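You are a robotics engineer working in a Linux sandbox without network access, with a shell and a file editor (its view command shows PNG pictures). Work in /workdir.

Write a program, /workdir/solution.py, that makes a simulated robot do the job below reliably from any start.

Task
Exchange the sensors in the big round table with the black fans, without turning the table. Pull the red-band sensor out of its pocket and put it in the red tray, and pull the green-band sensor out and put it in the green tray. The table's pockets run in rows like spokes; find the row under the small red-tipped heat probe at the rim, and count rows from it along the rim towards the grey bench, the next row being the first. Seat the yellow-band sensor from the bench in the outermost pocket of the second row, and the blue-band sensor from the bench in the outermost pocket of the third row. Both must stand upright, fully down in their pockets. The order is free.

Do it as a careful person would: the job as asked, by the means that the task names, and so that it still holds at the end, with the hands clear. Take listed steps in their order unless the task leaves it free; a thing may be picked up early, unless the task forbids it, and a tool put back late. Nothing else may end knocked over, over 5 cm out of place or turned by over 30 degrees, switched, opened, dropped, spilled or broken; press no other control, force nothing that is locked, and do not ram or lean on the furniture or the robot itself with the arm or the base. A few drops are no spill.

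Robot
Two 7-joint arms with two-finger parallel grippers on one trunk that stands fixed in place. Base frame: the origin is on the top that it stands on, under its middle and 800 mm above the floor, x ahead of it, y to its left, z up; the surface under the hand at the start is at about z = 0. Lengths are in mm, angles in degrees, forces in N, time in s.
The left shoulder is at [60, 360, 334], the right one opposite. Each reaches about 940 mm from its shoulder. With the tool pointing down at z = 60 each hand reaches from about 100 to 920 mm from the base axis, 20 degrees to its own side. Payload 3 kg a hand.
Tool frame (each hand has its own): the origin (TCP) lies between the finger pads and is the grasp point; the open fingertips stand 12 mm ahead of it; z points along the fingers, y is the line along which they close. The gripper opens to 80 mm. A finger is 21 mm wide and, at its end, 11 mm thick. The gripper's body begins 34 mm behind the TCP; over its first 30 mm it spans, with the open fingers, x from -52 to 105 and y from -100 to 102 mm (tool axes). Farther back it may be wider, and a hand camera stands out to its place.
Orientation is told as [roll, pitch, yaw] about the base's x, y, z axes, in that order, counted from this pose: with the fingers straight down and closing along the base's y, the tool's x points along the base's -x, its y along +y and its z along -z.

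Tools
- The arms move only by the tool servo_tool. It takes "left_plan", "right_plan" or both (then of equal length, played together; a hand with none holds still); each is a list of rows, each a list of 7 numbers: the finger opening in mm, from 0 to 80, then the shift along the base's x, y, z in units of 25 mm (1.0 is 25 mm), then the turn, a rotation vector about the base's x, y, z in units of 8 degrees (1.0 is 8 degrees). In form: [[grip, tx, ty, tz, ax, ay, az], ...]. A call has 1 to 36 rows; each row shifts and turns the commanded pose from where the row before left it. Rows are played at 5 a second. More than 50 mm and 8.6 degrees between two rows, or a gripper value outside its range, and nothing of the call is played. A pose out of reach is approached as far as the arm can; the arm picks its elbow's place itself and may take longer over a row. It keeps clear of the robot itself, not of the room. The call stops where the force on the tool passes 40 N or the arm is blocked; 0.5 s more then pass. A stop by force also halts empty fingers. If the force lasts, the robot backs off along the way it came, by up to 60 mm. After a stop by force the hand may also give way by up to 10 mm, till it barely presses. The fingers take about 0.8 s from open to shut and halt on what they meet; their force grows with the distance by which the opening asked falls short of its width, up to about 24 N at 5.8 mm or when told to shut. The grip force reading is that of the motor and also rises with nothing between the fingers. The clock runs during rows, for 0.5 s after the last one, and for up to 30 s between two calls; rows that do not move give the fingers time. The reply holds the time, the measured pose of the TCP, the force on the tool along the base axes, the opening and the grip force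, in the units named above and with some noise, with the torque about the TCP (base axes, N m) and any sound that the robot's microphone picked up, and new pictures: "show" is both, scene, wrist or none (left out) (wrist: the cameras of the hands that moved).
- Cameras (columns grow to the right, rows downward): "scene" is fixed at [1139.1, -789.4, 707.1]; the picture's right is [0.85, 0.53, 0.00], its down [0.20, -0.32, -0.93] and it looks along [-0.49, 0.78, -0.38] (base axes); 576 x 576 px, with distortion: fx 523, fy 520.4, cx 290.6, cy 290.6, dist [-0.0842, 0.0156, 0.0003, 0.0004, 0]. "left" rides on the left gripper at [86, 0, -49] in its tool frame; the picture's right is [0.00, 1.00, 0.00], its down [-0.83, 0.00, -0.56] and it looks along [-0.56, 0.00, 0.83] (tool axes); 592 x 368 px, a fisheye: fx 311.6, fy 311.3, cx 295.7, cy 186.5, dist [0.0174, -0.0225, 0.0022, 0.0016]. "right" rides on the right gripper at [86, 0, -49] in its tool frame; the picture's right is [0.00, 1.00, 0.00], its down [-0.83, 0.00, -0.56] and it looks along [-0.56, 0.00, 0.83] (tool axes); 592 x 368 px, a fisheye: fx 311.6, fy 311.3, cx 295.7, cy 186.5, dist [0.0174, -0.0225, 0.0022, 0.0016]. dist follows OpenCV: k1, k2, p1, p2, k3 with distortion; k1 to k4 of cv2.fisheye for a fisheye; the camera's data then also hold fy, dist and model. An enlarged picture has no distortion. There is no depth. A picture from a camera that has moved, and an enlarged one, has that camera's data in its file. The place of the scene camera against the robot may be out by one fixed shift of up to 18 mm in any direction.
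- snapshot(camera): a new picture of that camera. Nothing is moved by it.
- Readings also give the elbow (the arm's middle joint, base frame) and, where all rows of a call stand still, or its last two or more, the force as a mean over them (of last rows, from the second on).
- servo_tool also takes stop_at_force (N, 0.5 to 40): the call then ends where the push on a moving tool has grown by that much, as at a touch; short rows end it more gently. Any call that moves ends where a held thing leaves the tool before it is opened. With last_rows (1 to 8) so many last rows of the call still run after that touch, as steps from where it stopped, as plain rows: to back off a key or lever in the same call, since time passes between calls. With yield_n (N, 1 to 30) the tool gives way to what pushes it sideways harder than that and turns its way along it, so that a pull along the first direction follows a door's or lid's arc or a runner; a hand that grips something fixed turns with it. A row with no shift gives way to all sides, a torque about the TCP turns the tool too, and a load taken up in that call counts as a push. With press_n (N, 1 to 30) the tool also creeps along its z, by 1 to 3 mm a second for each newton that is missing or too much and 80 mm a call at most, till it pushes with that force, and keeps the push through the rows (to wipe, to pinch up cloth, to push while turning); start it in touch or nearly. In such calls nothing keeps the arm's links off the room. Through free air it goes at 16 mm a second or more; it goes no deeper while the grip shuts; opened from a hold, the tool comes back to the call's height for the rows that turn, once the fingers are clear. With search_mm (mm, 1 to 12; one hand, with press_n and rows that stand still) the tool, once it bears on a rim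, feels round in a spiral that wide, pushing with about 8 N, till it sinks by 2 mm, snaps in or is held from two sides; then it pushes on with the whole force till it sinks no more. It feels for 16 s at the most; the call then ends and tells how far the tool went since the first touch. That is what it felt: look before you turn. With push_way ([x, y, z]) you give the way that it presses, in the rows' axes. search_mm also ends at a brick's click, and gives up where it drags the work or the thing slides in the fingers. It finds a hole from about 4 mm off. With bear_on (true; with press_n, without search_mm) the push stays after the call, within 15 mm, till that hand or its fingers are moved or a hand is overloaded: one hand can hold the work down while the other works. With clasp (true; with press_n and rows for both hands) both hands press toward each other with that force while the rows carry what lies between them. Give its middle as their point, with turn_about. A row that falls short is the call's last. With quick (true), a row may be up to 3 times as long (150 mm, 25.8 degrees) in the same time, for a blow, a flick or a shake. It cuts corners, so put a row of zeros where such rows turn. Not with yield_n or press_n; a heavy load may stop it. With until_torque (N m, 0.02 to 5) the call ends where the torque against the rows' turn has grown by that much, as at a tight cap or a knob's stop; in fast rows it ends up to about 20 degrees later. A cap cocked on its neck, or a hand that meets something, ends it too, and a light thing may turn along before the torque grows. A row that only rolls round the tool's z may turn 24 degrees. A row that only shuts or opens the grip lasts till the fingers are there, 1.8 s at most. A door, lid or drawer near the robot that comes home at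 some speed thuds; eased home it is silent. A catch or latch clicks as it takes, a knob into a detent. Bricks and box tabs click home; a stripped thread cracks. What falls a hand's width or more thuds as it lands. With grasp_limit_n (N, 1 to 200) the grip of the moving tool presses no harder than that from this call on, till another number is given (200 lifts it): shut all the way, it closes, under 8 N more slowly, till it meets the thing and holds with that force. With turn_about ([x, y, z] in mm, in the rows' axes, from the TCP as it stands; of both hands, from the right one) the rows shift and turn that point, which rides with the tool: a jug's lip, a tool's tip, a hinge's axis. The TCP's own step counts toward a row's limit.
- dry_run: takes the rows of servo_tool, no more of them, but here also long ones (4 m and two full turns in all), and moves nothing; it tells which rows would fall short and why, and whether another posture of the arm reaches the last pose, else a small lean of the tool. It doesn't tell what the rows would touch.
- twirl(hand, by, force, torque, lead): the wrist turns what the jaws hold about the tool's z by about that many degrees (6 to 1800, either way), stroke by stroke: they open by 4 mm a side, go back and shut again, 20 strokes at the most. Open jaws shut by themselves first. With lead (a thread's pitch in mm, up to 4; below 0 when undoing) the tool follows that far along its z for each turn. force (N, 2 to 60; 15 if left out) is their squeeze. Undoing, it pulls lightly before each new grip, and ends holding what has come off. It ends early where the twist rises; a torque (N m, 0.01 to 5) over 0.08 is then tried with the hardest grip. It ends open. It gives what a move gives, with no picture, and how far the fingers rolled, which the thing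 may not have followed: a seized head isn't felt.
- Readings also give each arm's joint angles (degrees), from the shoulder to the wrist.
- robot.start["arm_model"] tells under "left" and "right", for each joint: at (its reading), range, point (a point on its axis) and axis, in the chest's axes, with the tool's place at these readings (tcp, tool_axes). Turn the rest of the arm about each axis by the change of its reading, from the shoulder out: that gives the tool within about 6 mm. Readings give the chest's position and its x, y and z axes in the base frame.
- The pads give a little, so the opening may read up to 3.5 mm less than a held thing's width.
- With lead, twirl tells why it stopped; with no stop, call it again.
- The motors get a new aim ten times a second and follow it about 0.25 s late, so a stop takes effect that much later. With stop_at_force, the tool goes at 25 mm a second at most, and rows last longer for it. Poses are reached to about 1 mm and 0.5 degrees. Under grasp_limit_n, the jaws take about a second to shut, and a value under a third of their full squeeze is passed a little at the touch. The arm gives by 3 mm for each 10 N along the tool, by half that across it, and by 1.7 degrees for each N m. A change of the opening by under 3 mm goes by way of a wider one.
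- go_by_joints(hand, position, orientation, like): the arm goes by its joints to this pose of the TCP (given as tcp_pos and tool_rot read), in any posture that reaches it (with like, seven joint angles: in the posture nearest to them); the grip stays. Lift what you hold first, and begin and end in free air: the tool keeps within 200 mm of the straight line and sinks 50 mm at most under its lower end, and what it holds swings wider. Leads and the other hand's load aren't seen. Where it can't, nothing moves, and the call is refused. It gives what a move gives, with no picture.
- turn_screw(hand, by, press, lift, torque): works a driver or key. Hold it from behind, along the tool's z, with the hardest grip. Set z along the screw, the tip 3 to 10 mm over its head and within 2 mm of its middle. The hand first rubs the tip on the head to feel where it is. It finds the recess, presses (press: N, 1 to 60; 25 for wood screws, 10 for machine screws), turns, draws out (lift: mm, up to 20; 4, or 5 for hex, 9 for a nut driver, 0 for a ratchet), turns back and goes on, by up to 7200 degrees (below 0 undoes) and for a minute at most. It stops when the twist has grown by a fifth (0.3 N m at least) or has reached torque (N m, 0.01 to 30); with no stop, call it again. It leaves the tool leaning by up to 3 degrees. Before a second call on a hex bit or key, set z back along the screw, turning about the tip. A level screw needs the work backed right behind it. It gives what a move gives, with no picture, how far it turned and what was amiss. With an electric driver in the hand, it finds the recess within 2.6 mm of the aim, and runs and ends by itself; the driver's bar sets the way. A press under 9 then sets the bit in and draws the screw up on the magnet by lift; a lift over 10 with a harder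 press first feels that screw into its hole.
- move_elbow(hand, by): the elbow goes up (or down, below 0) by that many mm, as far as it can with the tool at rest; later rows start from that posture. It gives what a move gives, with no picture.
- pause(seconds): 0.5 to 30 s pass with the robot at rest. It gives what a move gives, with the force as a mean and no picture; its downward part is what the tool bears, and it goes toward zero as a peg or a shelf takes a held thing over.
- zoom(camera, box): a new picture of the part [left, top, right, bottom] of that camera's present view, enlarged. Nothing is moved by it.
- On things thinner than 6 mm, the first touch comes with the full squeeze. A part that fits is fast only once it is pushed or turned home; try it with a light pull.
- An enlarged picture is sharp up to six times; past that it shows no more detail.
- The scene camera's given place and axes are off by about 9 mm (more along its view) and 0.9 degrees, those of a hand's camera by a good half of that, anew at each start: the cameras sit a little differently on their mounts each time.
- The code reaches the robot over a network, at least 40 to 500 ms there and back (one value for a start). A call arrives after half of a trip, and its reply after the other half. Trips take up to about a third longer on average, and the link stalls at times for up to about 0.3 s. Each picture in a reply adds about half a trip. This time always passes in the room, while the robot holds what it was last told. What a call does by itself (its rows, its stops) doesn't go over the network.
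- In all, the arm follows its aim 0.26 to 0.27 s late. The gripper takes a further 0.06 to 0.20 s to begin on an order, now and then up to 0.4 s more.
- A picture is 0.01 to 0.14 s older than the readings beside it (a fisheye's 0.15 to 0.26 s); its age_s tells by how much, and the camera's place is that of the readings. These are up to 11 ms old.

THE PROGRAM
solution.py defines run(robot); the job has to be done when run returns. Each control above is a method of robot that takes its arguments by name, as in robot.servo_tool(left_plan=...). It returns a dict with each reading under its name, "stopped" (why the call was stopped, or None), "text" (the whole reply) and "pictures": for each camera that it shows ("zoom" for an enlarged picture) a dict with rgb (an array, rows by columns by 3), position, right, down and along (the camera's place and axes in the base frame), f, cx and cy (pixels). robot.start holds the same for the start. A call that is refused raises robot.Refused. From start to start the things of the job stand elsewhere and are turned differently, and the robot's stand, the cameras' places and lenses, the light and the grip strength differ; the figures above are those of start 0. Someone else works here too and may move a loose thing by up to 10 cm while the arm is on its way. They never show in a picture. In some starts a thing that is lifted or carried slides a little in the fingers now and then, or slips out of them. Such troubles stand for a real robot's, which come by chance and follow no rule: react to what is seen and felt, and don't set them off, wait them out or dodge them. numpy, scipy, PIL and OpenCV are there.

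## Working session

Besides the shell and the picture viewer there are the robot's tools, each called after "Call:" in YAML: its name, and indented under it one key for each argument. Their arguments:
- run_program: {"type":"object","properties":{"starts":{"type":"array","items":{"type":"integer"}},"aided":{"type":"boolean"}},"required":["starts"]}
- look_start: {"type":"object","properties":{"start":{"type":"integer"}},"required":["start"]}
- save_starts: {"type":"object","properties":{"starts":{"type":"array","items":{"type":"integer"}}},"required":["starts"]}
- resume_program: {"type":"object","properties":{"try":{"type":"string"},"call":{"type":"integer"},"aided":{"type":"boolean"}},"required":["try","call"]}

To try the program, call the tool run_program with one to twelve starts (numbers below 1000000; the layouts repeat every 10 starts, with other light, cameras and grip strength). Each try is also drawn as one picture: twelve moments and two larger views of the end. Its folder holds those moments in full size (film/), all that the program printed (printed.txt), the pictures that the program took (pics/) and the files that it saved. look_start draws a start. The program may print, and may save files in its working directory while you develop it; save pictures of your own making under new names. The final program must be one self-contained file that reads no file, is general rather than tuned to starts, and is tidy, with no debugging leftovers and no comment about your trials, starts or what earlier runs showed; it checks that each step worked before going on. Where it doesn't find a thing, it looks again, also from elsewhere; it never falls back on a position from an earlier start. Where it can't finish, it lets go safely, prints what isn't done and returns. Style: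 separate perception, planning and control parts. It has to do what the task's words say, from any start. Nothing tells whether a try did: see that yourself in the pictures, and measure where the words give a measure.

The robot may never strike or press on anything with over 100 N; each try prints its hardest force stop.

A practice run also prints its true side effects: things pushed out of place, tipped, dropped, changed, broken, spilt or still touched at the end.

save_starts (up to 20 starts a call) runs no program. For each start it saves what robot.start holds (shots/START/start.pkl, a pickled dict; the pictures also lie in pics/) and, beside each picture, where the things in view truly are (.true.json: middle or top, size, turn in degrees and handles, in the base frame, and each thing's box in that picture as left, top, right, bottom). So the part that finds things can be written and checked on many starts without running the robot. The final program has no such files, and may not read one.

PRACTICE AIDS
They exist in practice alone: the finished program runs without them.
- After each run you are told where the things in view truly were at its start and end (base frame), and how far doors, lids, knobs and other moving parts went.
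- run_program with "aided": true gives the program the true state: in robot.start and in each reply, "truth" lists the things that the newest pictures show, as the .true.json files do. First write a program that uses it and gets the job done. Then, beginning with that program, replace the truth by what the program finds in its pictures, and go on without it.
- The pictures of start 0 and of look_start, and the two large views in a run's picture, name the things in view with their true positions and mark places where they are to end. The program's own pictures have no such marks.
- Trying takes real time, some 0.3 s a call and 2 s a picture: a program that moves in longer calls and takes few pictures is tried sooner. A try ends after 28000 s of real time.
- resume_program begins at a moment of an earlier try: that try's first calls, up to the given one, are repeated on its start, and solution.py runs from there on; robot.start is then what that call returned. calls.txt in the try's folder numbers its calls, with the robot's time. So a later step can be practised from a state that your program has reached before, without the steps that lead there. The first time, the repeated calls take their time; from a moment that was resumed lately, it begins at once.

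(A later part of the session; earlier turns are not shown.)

```bash
cd /workdir; ls; ls src dev runs; wc -l src/*.py; cat dev/mk.sh; cat dev/log.py
```

```text
__pycache__
dev
pics
runs
shots
solution.py
src
start0
dev:
a.png
b.png
cam.py
col.py
d003.npy
e1.py
e2.py
e3.py
e4.py
e5.py
e6.py
h3.npy
h6.npy
h8.npy
h9.npy
kin.py
lib0.py
log.py
mk.sh
off.py
reach.py
sheet.py
show.py
t1.py
t10.py
t11.py
t12.py
t13.py
t14.py
t15.py
t16.py
t17.py
t18.py
t19.py
t2.py
t3.py
t4.py
t5.py
t6.py
t7.py
t8.py
t9.py
tab.py

runs:
002_start0
002_start9
003_start0
004_start5
005_start10
005_start14
005_start16
005_start19
005_start3
005_start7
006_start10
006_start17
006_start19
007_start23
007_start26
007_start28
007_start29
008_start0
009_start20
009_start25

src:
00_head.py
10_camera.py
12_sensor.py
14_table.py
16_bench.py
20_arm.py
22_plan.py
30_control.py
40_job.py
  154 src/00_head.py
  112 src/10_camera.py
  220 src/12_sensor.py
  134 src/14_table.py
   62 src/16_bench.py
   87 src/20_arm.py
  265 src/22_plan.py
  161 src/30_control.py
  270 src/40_job.py
 1465 total
#!/bin/sh
cd /workdir; cat src/*.py dev/log.py "$@" > solution.py; python -m py_compile solution.py && wc -l solution.py

# ---- development logging
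np.set_printoptions(suppress=True,precision=1,linewidth=200)
_out=open('log.txt','w',buffering=1)
def LOG(*a): print(*[round(float(x),2) if isinstance(x,float) else x for x in a],file=_out)
def _P(p): return None if p is None else f"{p.p} y{p.yaw:.1f} t{p.tilt:.1f}"
def _wrap(cls,name,fmt):
    f=getattr(cls,name)
    def g(self,*a,**k):
        try: r=f(self,*a,**k)
        except Trouble as e: LOG(' !',name,e);raise
        m=fmt(self,r,*a,**k)
        if m: LOG(m)
        return r
    setattr(cls,name,g)
_n=[0]
def _count(robot):
    for nm in('servo_tool','go_by_joints','snapshot','zoom'):
        def mk(f):
            def g(**k): _n[0]+=1;return f(**k)
            return g
        setattr(robot,nm,mk(getattr(robot,nm)))
_wrap(Hand,'_note',lambda s,r,reply,aim:None if r else f"  #{_n[0]} t{reply['t']:.0f} STOP {reply['stopped']} at {s.pose.p} short {aim.p-s.pose.p} F {s._read('force')} w{s.opening}")
_wrap(Scout,'survey',lambda s,r:(np.save('err.npy',s.hand.camera.error),f"#{_n[0]} survey cam {s.hand.camera.error} table {s.world.table.centre} {s.world.table.probe_row:.1f} "+' '.join(f'{c}:{_P(p)}' for c,p in[*s.world.sensors.items(),*s.world.trays.items()]))[1])
_wrap(Scout,'confirm',lambda s,r,c:f"  #{_n[0]} confirm {c} {r} {_P(s.world.sensors[c])}")
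_wrap(Scout,'check_load',lambda s,r:f"  #{_n[0]} load {r} {s.pilot.load.p} {rotvec_of(s.pilot.load.R@s._l0.T)} w{s.hand.opening} at {_P(s.hand.pose@s.pilot.load)}" if hasattr(s,'_l0') else None)
_wrap(Scout,'pocket',lambda s,r,e:f"  #{_n[0]} pocket {_P(r)}")
_wrap(Scout,'find_tray',lambda s,r,c:f"  #{_n[0]} tray {c} {_P(s.world.trays[c])}")
_wrap(Scout,'find_sensor',lambda s,r,c:f"  #{_n[0]} found {c} {_P(s.world.sensors[c])}")
def _cl(s,r,c,g):
    Scout._l0=g.tool.R.T
    R=s.hand.pose.R;return f"#{_n[0]} t{s.hand.reading['t']:.0f} close {c} {r} w{s.hand.opening} h{bearing(R[:,2]):.0f} l{tool_lean(s.hand.pose):.0f} load {g.tool.inverse().p} q{s.hand.joints.round()}"
_wrap(Pilot,'close_on',_cl)
_wrap(Pilot,'release',lambda s,r,o:f"#{_n[0]} t{s.hand.reading['t']:.0f} release {_P(r)}")
_wrap(Pilot,'_check',lambda *a:None)
_wrap(Job,'is_seated',lambda s,r,c:f"#{_n[0]} seated {c} {r}")
_run=run
def run(robot):
    _count(robot)
    _run(robot)
```

```bash
cd /workdir; cat src/00_head.py src/10_camera.py src/12_sensor.py
```

```text
"""Exchange the sensors in the round table.

The left arm does the work with its own camera; the right arm is parked.
Parts: geometry, perception, planning, control, and the job itself.
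Lengths are in mm, angles in degrees, all in the robot's base frame.
"""
import copy
import functools
import itertools
from dataclasses import dataclass

import cv2
import numpy as np
from scipy import ndimage, signal
from scipy.optimize import least_squares
from scipy.spatial.transform import Rotation

# The job: the sensors that go to the tray of their colour, and the row from the probe for each new one.
TRAY_OF = ("red", "green")
ROW_OF = {"yellow": 2, "blue": 3}

# A sensor. Its frame: origin under its foot, x along its wide side, z up.
SENSOR_HALF = np.array([14.0, 5.5])
SENSOR_HEIGHT = 36.0
MOUTH_HALF = (8.97, 3.27)       # opening of the white connector on top
SHELL_HALF = (10.5, 4.8)        # outside of that connector
MOUTH_DEPTH = 6.0
BAND_HEIGHT = 26.4

# The round table.
TABLE_Z, TABLE_RADIUS = 120.0, 531.5
BAR_HEIGHT, BAR_HALF_WIDTH, BAR_END = 12.0, 18.6, 518.0
ROW_PITCH, OUTER_POCKET, POCKET_PITCH = 10.0, 500.0, 22.2
POCKET_HALF = (16.6, 8.15)      # at the top of the chamfer
POCKET_DEPTH = 8.0
SCREW_PLACE, SCREW_RADIUS = 512.8, 3.15
PROBE_RADIUS, PROBE_HEIGHT, PROBE_TOP = 551.0, 31.5, 78.0
FAN_RADIUS, FAN_HEIGHTS = 479.0, (52.0, 109.0)

# A tray.
TRAY_HALF, TRAY_HEIGHT, TRAY_FLOOR = np.array([55.0, 40.0]), 30.0, 2.5

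UP = np.array([0.0, 0.0, 1.0])
TOOL_DOWN = np.diag([-1.0, 1.0, -1.0])


class Trouble(Exception):
    """A step has not worked."""


# =============================================================== geometry

def unit(angle):
    """Level direction(s) at an angle from the x axis."""
    a = np.radians(angle)
    return np.stack([np.cos(a), np.sin(a), np.zeros_like(a)], -1)


def bearing(vector):
    return np.degrees(np.arctan2(vector[..., 1], vector[..., 0]))


def wrap(angle, period=360.0):
    return (angle + period / 2) % period - period / 2


def normalized(vectors):
    return vectors / (np.linalg.norm(vectors, axis=-1, keepdims=True) + 1e-12)


def turn(rotvec):
    return Rotation.from_rotvec(rotvec, degrees=True).as_matrix()


def rotvec_of(matrix):
    return Rotation.from_matrix(matrix).as_rotvec(degrees=True)


def tool_axes(heading, lean=0.0, spin=0.0):
    """Fingers leaning towards a heading; spin 180 puts the camera on top."""
    return turn(heading * UP) @ turn([0, -lean, 0]) @ TOOL_DOWN @ turn(spin * UP)


@dataclass
class Pose:
    p: np.ndarray
    R: np.ndarray

    @staticmethod
    def upright(point, yaw):
        return Pose(np.array(point, float), turn(yaw * UP))

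    def __matmul__(self, other):
        return Pose(self.place(other.p), self.R @ other.R)

    def place(self, points):
        return np.asarray(points, float) @ self.R.T + self.p

    def inverse(self):
        return Pose(-self.R.T @ self.p, self.R.T)

    def shifted(self, shift):
        return Pose(self.p + shift, self.R)

    def nudged(self, change):
        """Shifted and turned in its own axes by six numbers."""
        return self @ Pose(np.asarray(change[:3], float), turn(change[3:6]))

    def gap_to(self, other):
        return other.p - self.p, rotvec_of(other.R @ self.R.T)

    def near(self, other, distance, angle, period=360.0):
        shift, twist = self.gap_to(other)
        return np.linalg.norm(shift) < distance and abs(wrap(np.linalg.norm(twist), period)) < angle

    @property
    def yaw(self):
        return float(bearing(self.R[:, 0]))

    @property
    def tilt(self):
        return float(np.degrees(np.arccos(np.clip(self.R[2, 2], -1, 1))))


def tool_lean(tool):
    return 180 - tool.tilt


def both_ways(pose):
    """A sensor looks the same when turned half round."""
    return pose, pose.nudged([0, 0, 0, 0, 0, 180])


def facing(pose, other):
    """That of a sensor's two equal poses which is turned like another."""
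    return max(both_ways(pose), key=lambda way: way.R[:, 0] @ other.R[:, 0])


def box_points(low, high, spacing=7.0):
    """Points on the surface of a box."""
    axes = [np.linspace(a, b, int(np.ceil((b - a) / spacing)) + 1) for a, b in zip(low, high)]
    points = np.stack(np.meshgrid(*axes), -1).reshape(-1, 3)
    return points[(np.isclose(points, low) | np.isclose(points, high)).any(1)]


@functools.lru_cache
def finger_points(opening):
    """Outline of both fingers in the tool frame."""
    y = opening / 2
    one = np.vstack([box_points([-10, y, -6], [10, y + 14, 12], 5),
                     box_points([-11, y + 5, -20], [11, y + 22, -6]),
                     box_points([-11, y + 5, -34], [11, y + 27, -20])])
    return np.vstack([one, one * [1, -1, 1]])


# ============================================================= perception

class HandCamera:
    """How the camera really sits, against where its pictures say that it is."""

    def __init__(self):
        self.error = np.zeros(6)


class View:
    """One picture of the hand camera, wide or enlarged."""

    def __init__(self, picture, camera, hand, opening):
        self.rgb = np.ascontiguousarray(picture["rgb"])
        self.grey = cv2.GaussianBlur(self.rgb.astype(np.float32).mean(2), (0, 0), 0.7)
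        self.size = np.array(self.rgb.shape[1::-1])
        self.camera, self.hand = camera, hand
        axes = np.array([picture["right"], picture["down"], picture["along"]], float).T
        self.told = Pose(np.array(picture["position"], float), Rotation.from_matrix(axes).as_matrix())
        self.f = np.array([picture["f"], picture.get("fy", picture["f"])])
        self.centre = np.array([picture["cx"], picture["cy"]])
        self.fisheye = np.array(picture["dist"]) if picture.get("model") == "fisheye" else None
        self.free = self._not_hidden(opening)

    def _not_hidden(self, opening):
        """Mask of what the fingers do not cover."""
        hidden = np.zeros(self.grey.shape, np.uint8)
        for finger in np.split(finger_points(opening), 2):
            outline = cv2.convexHull(np.clip(self.project(self.hand.place(finger)), -2e4, 2e4).astype(np.int32))
            cv2.fillConvexPoly(hidden, outline, 1)
        if self.fisheye is not None:
            hidden = cv2.dilate(hidden, np.ones((19, 19), np.uint8))
        return hidden == 0

    @property
    def pose(self):
        return self.told.nudged(self.camera.error)

    def seen_from(self, frame):
        """This view with its camera's place told in another frame."""
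        other = copy.copy(self)
        other.told = frame.inverse() @ self.told
        return other

    def _bend(self, angle):
        return 1 + np.polyval(np.r_[self.fisheye[::-1], 0], angle ** 2)

    def project(self, points):
        local = self.pose.inverse().place(points)
        if self.fisheye is None:
            scale = 1 / np.maximum(local[..., 2], 1e-3)
        else:
            off = np.hypot(local[..., 0], local[..., 1]) + 1e-9
            angle = np.minimum(np.arctan2(off, local[..., 2]), 1.4)
            scale = angle * self._bend(angle) / off
        return local[..., :2] * scale[..., None] * self.f + self.centre

    def rays(self, pixels):
        """Directions of pixels in the camera's own axes."""
        flat = (np.asarray(pixels, float) - self.centre) / self.f
        if self.fisheye is not None:
            angle = bent = np.linalg.norm(flat, axis=-1, keepdims=True) + 1e-9
            for _ in range(6):
                angle = bent / self._bend(angle)
            flat = flat * np.tan(angle) / bent
        return normalized(np.concatenate([flat, np.ones_like(flat[..., :1])], -1))

    def on_level(self, pixels, z):
        pose = self.pose
        rays = self.rays(pixels) @ pose.R.T
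        return pose.p + rays * ((z - pose.p[2]) / rays[..., 2:])

    def steepness(self, points):
        """1 for points straight below the camera, 0 for points level with it."""
        return normalized(self.pose.p - points)[..., 2]

    def sees(self, points, margin=2):
        return self._usable(self.project(points), margin)

    def _usable(self, pixels, margin=2):
        inside = ((pixels >= margin) & (pixels <= self.size - 1 - margin)).all(-1)
        at = np.clip(pixels, 0, self.size - 1).astype(int)
        return inside & self.free[at[..., 1], at[..., 0]]

    def sample(self, image, points):
        """Values of an image of this view at points in space, and which of them are seen."""
        pixels = self.project(points)
        flat = pixels.reshape(-1, 2).T[::-1]
        layers = [ndimage.map_coordinates(layer, flat, output=np.float32, order=1, mode="nearest")
                  for layer in np.moveaxis(np.atleast_3d(image), 2, 0)]
        return np.stack(layers, -1).reshape(pixels.shape[:-1] + image.shape[2:]), self._usable(pixels)


class Grid:
    """A level raster for looking at things from straight above: rows along y, columns along x."""

    def __init__(self, low, high, step):
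        self.low, self.step = np.array(low[:2], float), step
        self.xy = np.stack(np.meshgrid(np.arange(low[0], high[0], step), np.arange(low[1], high[1], step)), -1)

    @staticmethod
    def around(point, half, step):
        return Grid(np.asarray(point[:2]) - half, np.asarray(point[:2]) + half + step / 2, step)

    def at(self, z):
        return np.dstack([self.xy, np.full(self.xy.shape[:2], float(z))])

    def cells(self, points):
        """Row and column coordinates of points."""
        return ((points[..., :2] - self.low) / self.step).T[::-1]


def rounded_box_distance(xy, half, radius):
    """Signed distance from the outline of a rounded rectangle."""
    d = np.abs(xy) - np.asarray(half) + radius
    return np.linalg.norm(np.maximum(d, 0), axis=-1) + np.minimum(d.max(-1), 0) - radius


def peaks(score, least, spacing, count):
    """The best local maxima of a raster, as (row, column)."""
    rows, columns = np.nonzero((score == ndimage.maximum_filter(score, spacing)) & (score > least))
    order = np.argsort(-score[rows, columns])[:count]
    return list(zip(rows[order], columns[order]))


def spot_connectors(view, grid, foot_z, least, count):
    """Where a sensor may stand on a level: a white ring round a dark opening. Gives (score, pose)."""
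    points = grid.at(foot_z + SENSOR_HEIGHT)
    image, seen = view.sample(view.rgb.min(2).astype(np.float32), points)
    if seen.sum() < 400:
        return []
    x, y, width, height = cv2.boundingRect(seen.astype(np.uint8))
    crop = np.s_[y:y + height, x:x + width]
    points, seen, image = points[crop], seen[crop], np.log(image[crop] + 10)
    image = cv2.GaussianBlur(image, (0, 0), 0.3 / grid.step)

    def shifted(layer, shift):
        move = np.c_[np.eye(2), -shift[:2] / grid.step]
        return cv2.warpAffine(layer, move, (width, height), borderMode=cv2.BORDER_REPLICATE)

    yaws = np.arange(0, 180, 5 if grid.step < 0.6 else 10)
    best, best_yaw = np.full(image.shape, -9.0, np.float32), np.zeros(image.shape)
    for yaw in yaws:
        inner, outer, walls = [], [], []
        for along, across, length, wall in ((yaw, yaw + 90, 7.0, 4.05), (yaw + 90, yaw, 2.0, 9.75)):
            strip = sum(shifted(image, t * unit(along)) for t in np.linspace(-length, length, 5)) / 5
            for side in (unit(across), -unit(across)):
                walls.append(shifted(strip, wall * side))
                inner.append(walls[-1] - shifted(strip, (wall - 2.7) * side))
                outer.append(walls[-1] - shifted(strip, (wall + 2.5) * side))
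        uneven = np.max(walls, 0) - np.min(walls, 0)
        score = np.minimum(np.min(inner, 0), 0.6) + np.minimum(np.mean(outer, 0), 0.2) - 0.5 * uneven
        best_yaw[score > best] = yaw
        best = np.maximum(best, score)
    spacing = int(24 / grid.step)
    best[~ndimage.minimum_filter(seen, spacing // 2)] = -9
    return [(float(best[at]), Pose.upright(points[at] - SENSOR_HEIGHT * UP, best_yaw[at]))
            for at in peaks(best, least, spacing, count)]


class Mouth:
    """The edges of the white rim on top of a sensor, as traced in one view."""

    def __init__(self, view, pose, reach):
        eye = pose.inverse().place(view.pose.p) - SENSOR_HEIGHT * UP
        points, normals = [], []
        for axis, length, count in ((0, 1.8, 6), (1, 7.0, 10)):
            for outward in np.eye(3)[axis], -np.eye(3)[axis]:
                # A white wall that shows beside an edge blurs it, unless the wall shows broadly.
                edges = []
                if not 0.05 < MOUTH_DEPTH * (MOUTH_HALF[axis] - eye @ outward) / eye[2] < 1.4:
                    edges.append((MOUTH_HALF[axis] * outward + SENSOR_HEIGHT * UP, outward))
                if eye @ outward < SHELL_HALF[axis] + 0.02 * eye[2]:
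                    edges.append((SHELL_HALF[axis] * outward + SENSOR_HEIGHT * UP, -outward))
                for middle, to_white in edges:
                    points += list(middle + np.outer(np.linspace(-length, length, count), np.cross(outward, UP)))
                    normals += [to_white] * count
        points, normals = np.array(points), np.array(normals)
        along = np.cross(normals, UP)
        step = 0.05
        offsets = np.arange(-reach, reach + step / 2, step)
        probes = (points[:, None, None] + offsets[:, None, None] * normals[:, None, None]
                  + np.linspace(-0.5, 0.5, 5)[:, None] * along[:, None, None])
        grey, seen = view.sample(view.grey, pose.place(probes))
        rise = ndimage.gaussian_filter1d(grey.mean(2), 3.5, axis=1, order=1, mode="nearest")
        at = rise.argmax(1)
        good = seen.all((1, 2)) & (at > 0) & (at < len(offsets) - 1) & (rise.max(1) > 0.4)
        rows, at = np.nonzero(good)[0], at[good]
        before, top, after = rise[rows, at - 1], rise[rows, at], rise[rows, at + 1]
        found = offsets[at] + step * 0.5 * (before - after) / (before - 2 * top + after - 1e-9)
        edge = points[good] + found[:, None] * normals[good]
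        self.view, self.points, self.count = view, points[good], len(points)
        self.pixels = view.project(pose.place(edge))
        tangent = view.project(pose.place(edge + 0.1 * along[good])) - self.pixels
        mm_per_pixel = np.linalg.norm(pose.place(SENSOR_HEIGHT * UP) - view.pose.p) / view.f[0]
        self.across = normalized(tangent[:, ::-1] * [-1, 1]) * mm_per_pixel

    def misses(self, pose):
        """How far, in mm across the line of sight, the edges lie from those of a pose."""
        return ((self.view.project(pose.place(self.points)) - self.pixels) * self.across).sum(1)

    def agreement(self, pose, tolerance=0.3):
        return (np.abs(self.misses(pose)) < tolerance).sum() / self.count


def fit_mouth(view, pose, slack):
    """Refine a sensor's pose; slack is how far each of its six numbers may well be out."""
    slack = np.asarray(slack, float)
    change, mouth = np.zeros(6), None
    top = Pose(SENSOR_HEIGHT * UP, np.eye(3))

    def moved(c):
        return (pose @ top).nudged(c * slack) @ top.inverse()

    for reach in (1.1, 0.8, 0.7):
        mouth = Mouth(view, moved(change), reach)
        if len(mouth.points) < 12:
            return pose, mouth, 0.0
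        change = least_squares(lambda c: np.r_[mouth.misses(moved(c)) / 0.06, c], change, loss="soft_l1").x
    return moved(change), mouth, mouth.agreement(moved(change))


BAND_RGB = {"red": (170, 35, 45), "green": (35, 115, 50), "yellow": (205, 160, 35), "blue": (40, 105, 175)}


def tint(rgb, colour):
    """How strongly pixels show a colour (0 for grey and for other colours)."""
    logs = np.log(np.asarray(rgb, np.float32) + 12)
    chroma = logs - logs.mean(-1, keepdims=True)
    wanted = np.log(np.array(BAND_RGB[colour]) + 12.0)
    along = chroma @ normalized(wanted - wanted.mean())
    return np.where(along > 0.88 * np.linalg.norm(chroma, axis=-1), along, 0)


def band_colour(view, pose):
    """The colour of the band of a sensor at a pose, or None."""
    angles = np.arange(0, 360, 7.5)
    outward = unit(angles) * [0.5, 1, 0]
    ring = outward / (np.abs(outward[:, :2] / [11.0, 5.1]) ** 6).sum(1, keepdims=True) ** (1 / 6)
    eye = pose.inverse().place(view.pose.p)
    facing = np.argsort(-normalized((ring / [11.0, 5.1, 1]) ** 5 / [11.0, 5.1, 1]) @ eye)[:20]
    heights = BAND_HEIGHT + np.linspace(-2.5, 2.5, 11)
    rgb, _ = view.sample(view.rgb, pose.place(ring[facing, None] + heights[:, None] * UP))
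    white, _ = view.sample(view.rgb, pose.place(ring * [0.88, 0.8, 1] + SENSOR_HEIGHT * UP))
    white = np.median(white, 0)
    strength = {colour: np.percentile(tint(rgb * white.mean() / white, colour).max(1), 60) for colour in BAND_RGB}
    colour = max(strength, key=strength.get)
    return colour if strength[colour] > 0.2 else None


@dataclass
class Sighting:
    colour: str
    pose: Pose
    mouth: Mouth


def standing_sensor(view, guess, half=16.0):
    """The sensor that stands near a guessed place in an enlarged view, or None."""
    for _, pose in spot_connectors(view, Grid.around(guess, half + 12, 0.35), guess[2], 0.2, 2):
        pose, mouth, agreement = fit_mouth(view, pose, [6, 6, 8, 0, 0, 10])
        if agreement > 0.7:
            return Sighting(band_colour(view, pose), pose, mouth)
    return None


def band_tilt(view, pose, colour):
    """The turn about its mouth's long axis that puts a sensor's band where the view shows it."""
    eye = pose.inverse().place(view.pose.p) - SENSOR_HEIGHT * UP
    head_on = -np.degrees(np.arctan2(eye[1], eye[2]))
    tilts = head_on + np.arange(-50, 50.1, 0.25)
    line = np.linspace([-6, 4.9, BAND_HEIGHT - SENSOR_HEIGHT], [6, 4.9, BAND_HEIGHT - SENSOR_HEIGHT], 9)
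    points = np.array([line * [1, np.sign(tilt - head_on + 1e-6), 1] @ turn([tilt, 0, 0]).T for tilt in tilts])
    strength = np.median(tint(view.sample(view.rgb, pose.place(points + SENSOR_HEIGHT * UP))[0], colour), 1)
    ridge = strength - ndimage.grey_opening(strength, 80)
    if ridge.max() < 0.15:
        return None
    runs, _ = ndimage.label(ridge > ridge.max() / 2)
    return float(np.average(tilts, weights=ridge * (runs == runs[ridge.argmax()])))


def held_sensor(view, expected, colour):
    """The pose of the sensor between the fingers, which may have slid and tilted, or None."""
    local = view.seen_from(expected)
    spots = [spot for z in (0, -4, 4, -8, -13) for spot in spot_connectors(local, Grid.around(np.zeros(2), 30, 0.35), z, 0.15, 1)]
    top = Pose(SENSOR_HEIGHT * UP, np.eye(3))
    for _, pose in sorted(spots, key=lambda spot: -spot[0])[:3]:
        pose = min(both_ways(pose), key=lambda way: abs(way.yaw))
        for _ in range(3):
            pose, _, agreement = fit_mouth(local, pose, [6, 6, 8, 0, 0, 10])
            tilt = band_tilt(local, pose, colour)
            if tilt is None:
                break
            pose = (pose @ top).nudged([0, 0, 0, tilt, 0, 0]) @ top.inverse()
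        if tilt is not None and agreement > 0.7:
            return expected @ pose
    return None


def adjust(groups, camera):
    """Find the camera's error and the poses of standing sensors that were each seen from several sides.

    Gives the poses and, for each sighting in turn, how badly it fits.
    """
    starts = [Pose.upright(np.median([s.pose.p for s in group], 0), group[-1].pose.yaw) for group in groups]
    slack = np.repeat([8.0, 0.8], 3)

    def poses(x):
        return [pose.nudged([*c[:3], 0, 0, c[3]]) for pose, c in zip(starts, x[6:].reshape(-1, 4))]

    def edges(x):
        camera.error = x[:6] * slack
        return [s.mouth.misses(facing(pose, s.pose)) for pose, group in zip(poses(x), groups) for s in group]

    x = np.zeros(6 + 4 * len(groups))
    for scale in (20.0, 1.0):
        x = least_squares(lambda x: np.r_[np.concatenate(edges(x)) / 0.15, x[:6], x[6:] / 20], x,
                          loss="soft_l1", f_scale=scale).x
    return poses(x), [np.sqrt(np.mean(misses ** 2)) for misses in edges(x)]


def calibrate(sightings, camera):
    """Set the camera right by the sightings that agree with each other; gives the sensors' poses by colour."""
    sightings = sorted(sightings, key=lambda sighting: sighting.colour)
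    while sightings:
        groups = [list(group) for _, group in itertools.groupby(sightings, lambda sighting: sighting.colour)]
        poses, misfits = adjust(groups, camera)
        if max(misfits) < 1.0:
            return {group[0].colour: pose for group, pose in zip(groups, poses)}
        del sightings[int(np.argmax(misfits))]
    return {}
```

```bash
cd /workdir; cat src/14_table.py src/16_bench.py src/20_arm.py
```

```text
def edge_field(views, grid, z, blur, faint):
    """Edges on a level, as complex numbers with twice the angle of their normal, averaged over views."""
    points = grid.at(z)
    total, count = np.zeros(points.shape[:2], complex), np.zeros(points.shape[:2])
    for view in views:
        grey, seen = view.sample(view.grey, points)
        seen &= view.steepness(points) > 0.55
        along_y, along_x = np.gradient(cv2.GaussianBlur(np.log(grey + 10), (0, 0), blur / grid.step), grid.step)
        slope = along_x + 1j * along_y
        seen = ndimage.minimum_filter(seen, 5)
        total += seen * slope ** 2 / (ndimage.maximum_filter(np.abs(slope), 5) ** 2 + faint ** 2)
        count += seen
    return total / np.maximum(count, 1)


class Outline:
    """Points and normals of a flat figure, in complex numbers."""

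    def __init__(self, pieces):
        self.points = np.concatenate([np.broadcast_arrays(*piece)[0] for piece in pieces])
        self.normals = np.concatenate([np.broadcast_arrays(*piece)[1] for piece in pieces])

    def match(self, field, grid, xy, yaw, scale=1.0):
        """How well the edges fit the figure, for arrays of places, yaws and scales."""
        rotor = np.exp(1j * np.radians(yaw))[..., None]
        points = (xy[..., 0] + 1j * xy[..., 1])[..., None] + rotor * np.asarray(scale)[..., None] * self.points
        cells = grid.cells(np.stack([points.real.ravel(), points.imag.ravel()], -1))
        edges = ndimage.map_coordinates(field, cells, order=1).reshape(points.shape)
        return (edges * np.conj(rotor * self.normals) ** 2).real.mean(-1)


def bar_outline(pockets, inset=0.0):
    """The outer end of a row's bar, with the origin in its outermost pocket and x pointing outward."""
    wide, narrow = POCKET_HALF[0] - inset, POCKET_HALF[1] - inset
    end = BAR_END - OUTER_POCKET
    arc = np.exp(1j * np.radians(np.arange(10, 180, 10)))
    circle = np.r_[arc, -arc]
    pieces = [(end + 1j * np.linspace(-15, 15, 16), 1), (SCREW_PLACE - OUTER_POCKET + SCREW_RADIUS * circle, circle)]
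    for side in (1, -1):
        pieces.append((np.linspace(-20, end - 3, 18) + 1j * side * BAR_HALF_WIDTH, 1j))
        for middle in -POCKET_PITCH * np.arange(pockets):
            pieces.append((middle + side * narrow + 1j * np.linspace(-1, 1, 12) * (wide - narrow), 1))
            pieces.append((middle + side * (1j * (wide - narrow) + narrow * arc), arc))
    return Outline(pieces)


def climb(score, start, steps, rounds):
    """Find the top of a score of arrays of parameters, with finer and finer rasters."""
    best, steps = np.array(start, float), np.array(steps, float)
    raster = np.array(list(itertools.product(range(-2, 3), repeat=len(best))))
    for _ in range(rounds):
        trials = best + raster * steps
        scores = score(trials)
        best, steps = trials[scores.argmax()], steps / 2
    return best, float(scores.max())


@dataclass
class Table:
    centre: np.ndarray
    probe_row: float   # bearing of the row under the probe

    def at(self, row, radius, height):
        return self.centre + radius * unit(row) + height * UP

    def pocket(self, row):
        """The pose of a sensor that is seated in a row's outermost pocket."""
        return Pose.upright(self.at(row, OUTER_POCKET, BAR_HEIGHT - POCKET_DEPTH), row + 90)

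    def row_towards(self, point, count):
        """The row so many rows from the probe, along the rim towards a point."""
        return self.probe_row + count * ROW_PITCH * np.sign(wrap(bearing(point - self.centre) - self.probe_row))


def find_table(views):
    """The round table and its probe, or None."""
    eyes = np.array([view.pose.p for view in views])
    grid = Grid(eyes.min(0) - 300, eyes.max(0) + 300, 2.0)
    ring = Grid.around(np.zeros(2), TABLE_RADIUS + 4.5, 2.0).xy @ [1, 1j]
    ring = np.exp(-((np.abs(ring) - TABLE_RADIUS) / 2) ** 2 - 2j * np.angle(ring))
    votes = signal.fftconvolve(edge_field(views, grid, TABLE_Z, 1.5, 0.03), ring).real
    centre = grid.low + grid.step * (np.array(np.unravel_index(votes.argmax(), votes.shape))[::-1] - len(ring) // 2)

    grid = Grid(eyes.min(0) - 300, eyes.max(0) + 300, 1.0)
    field, outline = edge_field(views, grid, TABLE_Z + BAR_HEIGHT, 0.8, 0.03), bar_outline(2, 0.6)
    nearest = bearing(eyes.mean(0)[:2] - centre)
    pivot = centre + OUTER_POCKET * unit(nearest)[:2]

    def rows_of(trials):
        """Trials: shift of the nearest part of the table, turn about that part, and offset of the rows."""
        middle = pivot + trials[:, :2] - OUTER_POCKET * unit(nearest + trials[:, 2])[:, :2]
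        return middle, (nearest + trials[:, 2] + trials[:, 3])[:, None] + ROW_PITCH * np.arange(-3, 4)

    def score(trials):
        middle, rows = rows_of(trials)
        return outline.match(field, grid, middle[:, None] + OUTER_POCKET * unit(rows)[..., :2], rows).mean(1)

    offsets = np.arange(-ROW_PITCH / 2, ROW_PITCH / 2, 0.1)
    offset = offsets[score(np.outer(offsets, [0, 0, 0, 1])).argmax()]
    best, fit = climb(lambda trials: score(np.c_[trials, np.full(len(trials), offset)]), [0, 0, 0], [1.5, 1.5, 0.5], 5)
    middle, rows = rows_of(np.r_[best, offset][None])
    table = Table(np.r_[middle[0], TABLE_Z], rows[0, 0])
    rows = table.probe_row + np.arange(0, 360, ROW_PITCH)
    redness = np.array([probe_redness(views, table, row) for row in rows])
    table.probe_row = wrap(rows[redness.argmax()])
    return table if fit > 0.1 and redness.max() > max(0.2, 2 * np.sort(redness)[-2]) else None


def probe_redness(views, table, row):
    """How red the place of a probe's tip over a row looks in most of the views that show it."""
    tip = table.at(row, PROBE_RADIUS, PROBE_HEIGHT)
    around = Grid.around(tip, 8, 1.0).at(tip[2])
    reds = [np.percentile(tint(view.sample(view.rgb, around)[0], "red"), 90)
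            for view in views if view.sees(tip, 6) and view.steepness(tip) > 0.4]
    return float(np.median(reds)) if len(reds) > 1 else 0.0


def find_pocket(view, expected):
    """The seat in a pocket near the expected one in an enlarged view, or None."""
    grid = Grid.around(expected.p, 42, 0.15)
    top = expected.p + POCKET_DEPTH * UP
    field, outline = edge_field([view], grid, top[2], 0.2, 0.08), bar_outline(2)

    def score(trials):
        return outline.match(field, grid, top[:2] + trials[:, :2], expected.yaw - 90 + trials[:, 2], trials[:, 3])

    shifts = np.arange(-5, 5.1, 0.33)
    trials = np.array(list(itertools.product(shifts, shifts, (-1, 0, 1), np.arange(0.97, 1.04, 0.02))))
    best, fit = climb(score, trials[score(trials).argmax()], [0.15, 0.15, 0.4, 0.006], 3)
    top = view.pose.p + (top + [*best[:2], 0] - view.pose.p) / best[3]
    LOG('pocket',best,fit)
    return Pose.upright(top - POCKET_DEPTH * UP, expected.yaw + best[2]) if fit > 0.35 else None


def find_tray(view, colour):
    """The pose of the tray of a colour, from its outline in a wide view, or None."""
    mask = (tint(cv2.GaussianBlur(view.rgb, (0, 0), 0.8), colour) > 0.2) & view.free
    mask = cv2.morphologyEx(mask.astype(np.uint8), cv2.MORPH_CLOSE, np.ones((3, 3), np.uint8))
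    clear = ndimage.binary_erosion(view.free, iterations=3)
    for contour in sorted(cv2.findContours(mask, cv2.RETR_EXTERNAL, cv2.CHAIN_APPROX_NONE)[0], key=len)[:-4:-1]:
        hull = cv2.convexHull(contour)
        pixels = np.array([pixel for pixel in contour[::2, 0]
                           if clear[pixel[1], pixel[0]] and cv2.pointPolygonTest(hull, pixel.tolist(), True) < 2.5])
        if len(pixels) < 40:
            continue
        rays = np.array([view.on_level(pixels, z) for z in np.linspace(0, TRAY_HEIGHT, 7)])
        if view.steepness(rays[-1]).min() < 0.45 or np.ptp(rays[-1], axis=0).max() > 200:
            continue

        def misses(x):
            local = Pose.upright([x[0], x[1], 0], x[2]).inverse().place(rays)
            return rounded_box_distance(local[..., :2], TRAY_HALF - 0.5, 5.0).min(0)

        middle, _, angle = cv2.minAreaRect(rays[3, :, :2].astype(np.float32))
        fit = min((least_squares(misses, [*middle, angle + extra], loss="soft_l1") for extra in (0, 90)),
                  key=lambda result: result.cost)
        near = np.abs(fit.fun) < 3
        sectors = np.unique(bearing(rays[3, near] - [*fit.x[:2], 0]) // 20)
        if near.mean() > 0.85 and len(sectors) >= 13:
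            return Pose.upright([*fit.x[:2], 0], fit.x[2])
    return None


def level_agreement(views, points):
    """How well the patterns of several views agree on a level raster."""
    total, squares, count = np.zeros((3, *points.shape[:2]), np.float32)
    for view in views:
        patch, seen = view.sample(np.log(cv2.GaussianBlur(view.grey, (0, 0), 0.8) + 20), points)
        seen = ndimage.minimum_filter(seen & (view.steepness(points) > 0.6), 7)
        patch -= cv2.blur(patch, (5, 5))
        patch *= seen / np.sqrt(cv2.blur(patch ** 2, (5, 5)) + 0.015 ** 2)
        total, squares, count = total + patch, squares + patch ** 2, count + seen
    return cv2.blur((total ** 2 - squares) / (count * (count - 1) + 3) * (count > 2), (5, 5))


def fixture_heights(views, grid):
    """Heights of what is taller than the loose things, from the levels at which the views agree."""
    levels = np.arange(0, 150, 6.0)
    agreement = np.array([level_agreement(views, grid.at(z)) for z in levels])
    level, row, column = np.nonzero(agreement > 0.3)
    points, strength = np.c_[grid.xy[row, column], levels[level]], agreement[level, row, column]
    votes = np.zeros(len(points))
    for view in views:
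        seen = view.sees(points) & (view.steepness(points) > 0.6)
        pixels = tuple((view.project(points[seen]) // 3).astype(int).T)
        best_on_ray = np.zeros(view.size // 3 + 1)
        np.maximum.at(best_on_ray, pixels, strength[seen])
        votes[seen] += np.where(strength[seen] > best_on_ray[pixels] - 0.03, 1, -1)
    heights = np.zeros(grid.xy.shape[:2])
    np.maximum.at(heights, (row[votes > 0], column[votes > 0]), levels[level[votes > 0]])
    tall = heights > SENSOR_HEIGHT + 8
    clusters, count = ndimage.label(ndimage.maximum_filter(tall, 7))
    tall &= np.r_[0, ndimage.sum_labels(tall, clusters, np.arange(count) + 1)][clusters] > 80
    return ndimage.grey_dilation(ndimage.grey_closing(ndimage.grey_opening(heights * tall, 2), 25), 3)

# =============================================================== planning

class Arm:
    """Kinematics of one arm."""

    LEVER = 200.0  # mm that weigh as much as a radian
    WRIST_BEHIND, WRIST_ASIDE, REACH, LINK_RADIUS = 207.0, 88.0, 717.0, 55.0

    def __init__(self, start, side):
        model = start["arm_model"][side]
        chest = Pose(np.array(start["chest position"]), np.array(start["chest axes"]).T)
        self.at, self.limits = np.array(model["at"]), np.array(model["range"])
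        self.points = chest.place(model["point"])
        self.axes = normalized(np.array(model["axis"]) @ chest.R.T)
        self.tool = chest @ Pose(np.array(model["tcp"]), Rotation.from_matrix(np.array(model["tool_axes"]).T).as_matrix())
        self.shoulder = self.points[0]

    def chain(self, joints):
        """The tool's pose, and a point and the axis of each joint."""
        turns = Rotation.from_rotvec(self.axes * (joints - self.at)[:, None], degrees=True).as_matrix()
        R, p, points, axes = np.eye(3), np.zeros(3), [], []
        for point, axis, own in zip(self.points, self.axes, turns):
            points.append(R @ point + p)
            axes.append(R @ axis)
            p, R = p + R @ (point - own @ point), R @ own
        return Pose(p, R) @ self.tool, np.array(points), np.array(axes)

    def pose(self, joints):
        return self.chain(joints)[0]

    def slack(self, joints):
        """Degrees to the nearest joint limit."""
        return min((joints - self.limits[:, 0]).min(), (self.limits[:, 1] - joints).min())

    def solve(self, goal, joints, elbow=None, rounds=40):
        """Joints near the given ones that reach a pose, or None; elbow fixes the third joint."""
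        joints = np.array(joints, float)
        for _ in range(rounds):
            pose, points, axes = self.chain(joints)
            shift, twist = pose.gap_to(goal)
            miss = np.r_[shift, self.LEVER * np.radians(twist)]
            jacobian = np.vstack([np.cross(axes, pose.p - points).T, self.LEVER * axes.T])
            if elbow is not None:
                miss = np.r_[miss, self.LEVER * np.radians(elbow - joints[2])]
                jacobian = np.vstack([jacobian, self.LEVER * np.eye(7)[2]])
            if np.linalg.norm(miss) < 0.2:
                return joints
            step = np.degrees(jacobian.T @ np.linalg.solve(jacobian @ jacobian.T + 16 * np.eye(len(miss)), miss))
            joints += step * min(1, 25 / np.abs(step).max())
        return None

    def within_reach(self, goal):
        """A quick test of the wrist's distance from the shoulder."""
        wrist = goal.inverse().place(self.shoulder) + [0, 0, self.WRIST_BEHIND]
        return np.hypot(wrist[2], np.hypot(*wrist[:2]) - self.WRIST_ASIDE) < self.REACH

    def postures(self, goal):
        """Postures for a pose that are well inside the joints' ranges, those with the elbow on top first."""
        if not self.within_reach(goal):
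            return
        middle = self.limits.mean(1)
        for elbow, wrist in itertools.product((0, -30, 30, -60, 60), (0, -70, 70)):
            seed = np.array([bearing(goal.p - self.shoulder) * self.axes[0, 2], 30, elbow, 110, wrist, 55, 0], float)
            seed[6] = bearing(self.pose(seed).R.T @ goal.R[:, 0]) * np.sign(self.axes[6] @ self.tool.R[:, 2])
            joints = self.solve(goal, seed, elbow, rounds=25)
            if joints is not None:
                joints = middle + wrap(joints - middle)
                if self.slack(joints) > 8 and joints[3] > 33:
                    yield joints

    def links(self, joints):
        """Points along the forearm and the wrist."""
        points = self.chain(joints)[1]
        return np.vstack([np.linspace(points[3], points[4], 9), np.linspace(points[4], points[6], 4)[1:-1]])

    def follow(self, joints, goal):
        """The joints at the end of a straight move to a pose, or None if the arm can't make it."""
        start = self.pose(joints)
        shift, twist = start.gap_to(goal)
        count = int(max(np.linalg.norm(shift) / 12, np.linalg.norm(twist) / 6)) + 1
        for t in np.arange(1, count + 1) / count:
            joints = self.solve(Pose(start.p + t * shift, turn(t * twist) @ start.R), joints, rounds=15)
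            if joints is None or self.slack(joints) < 3 or joints[3] < 30:
                return None
        return joints
```

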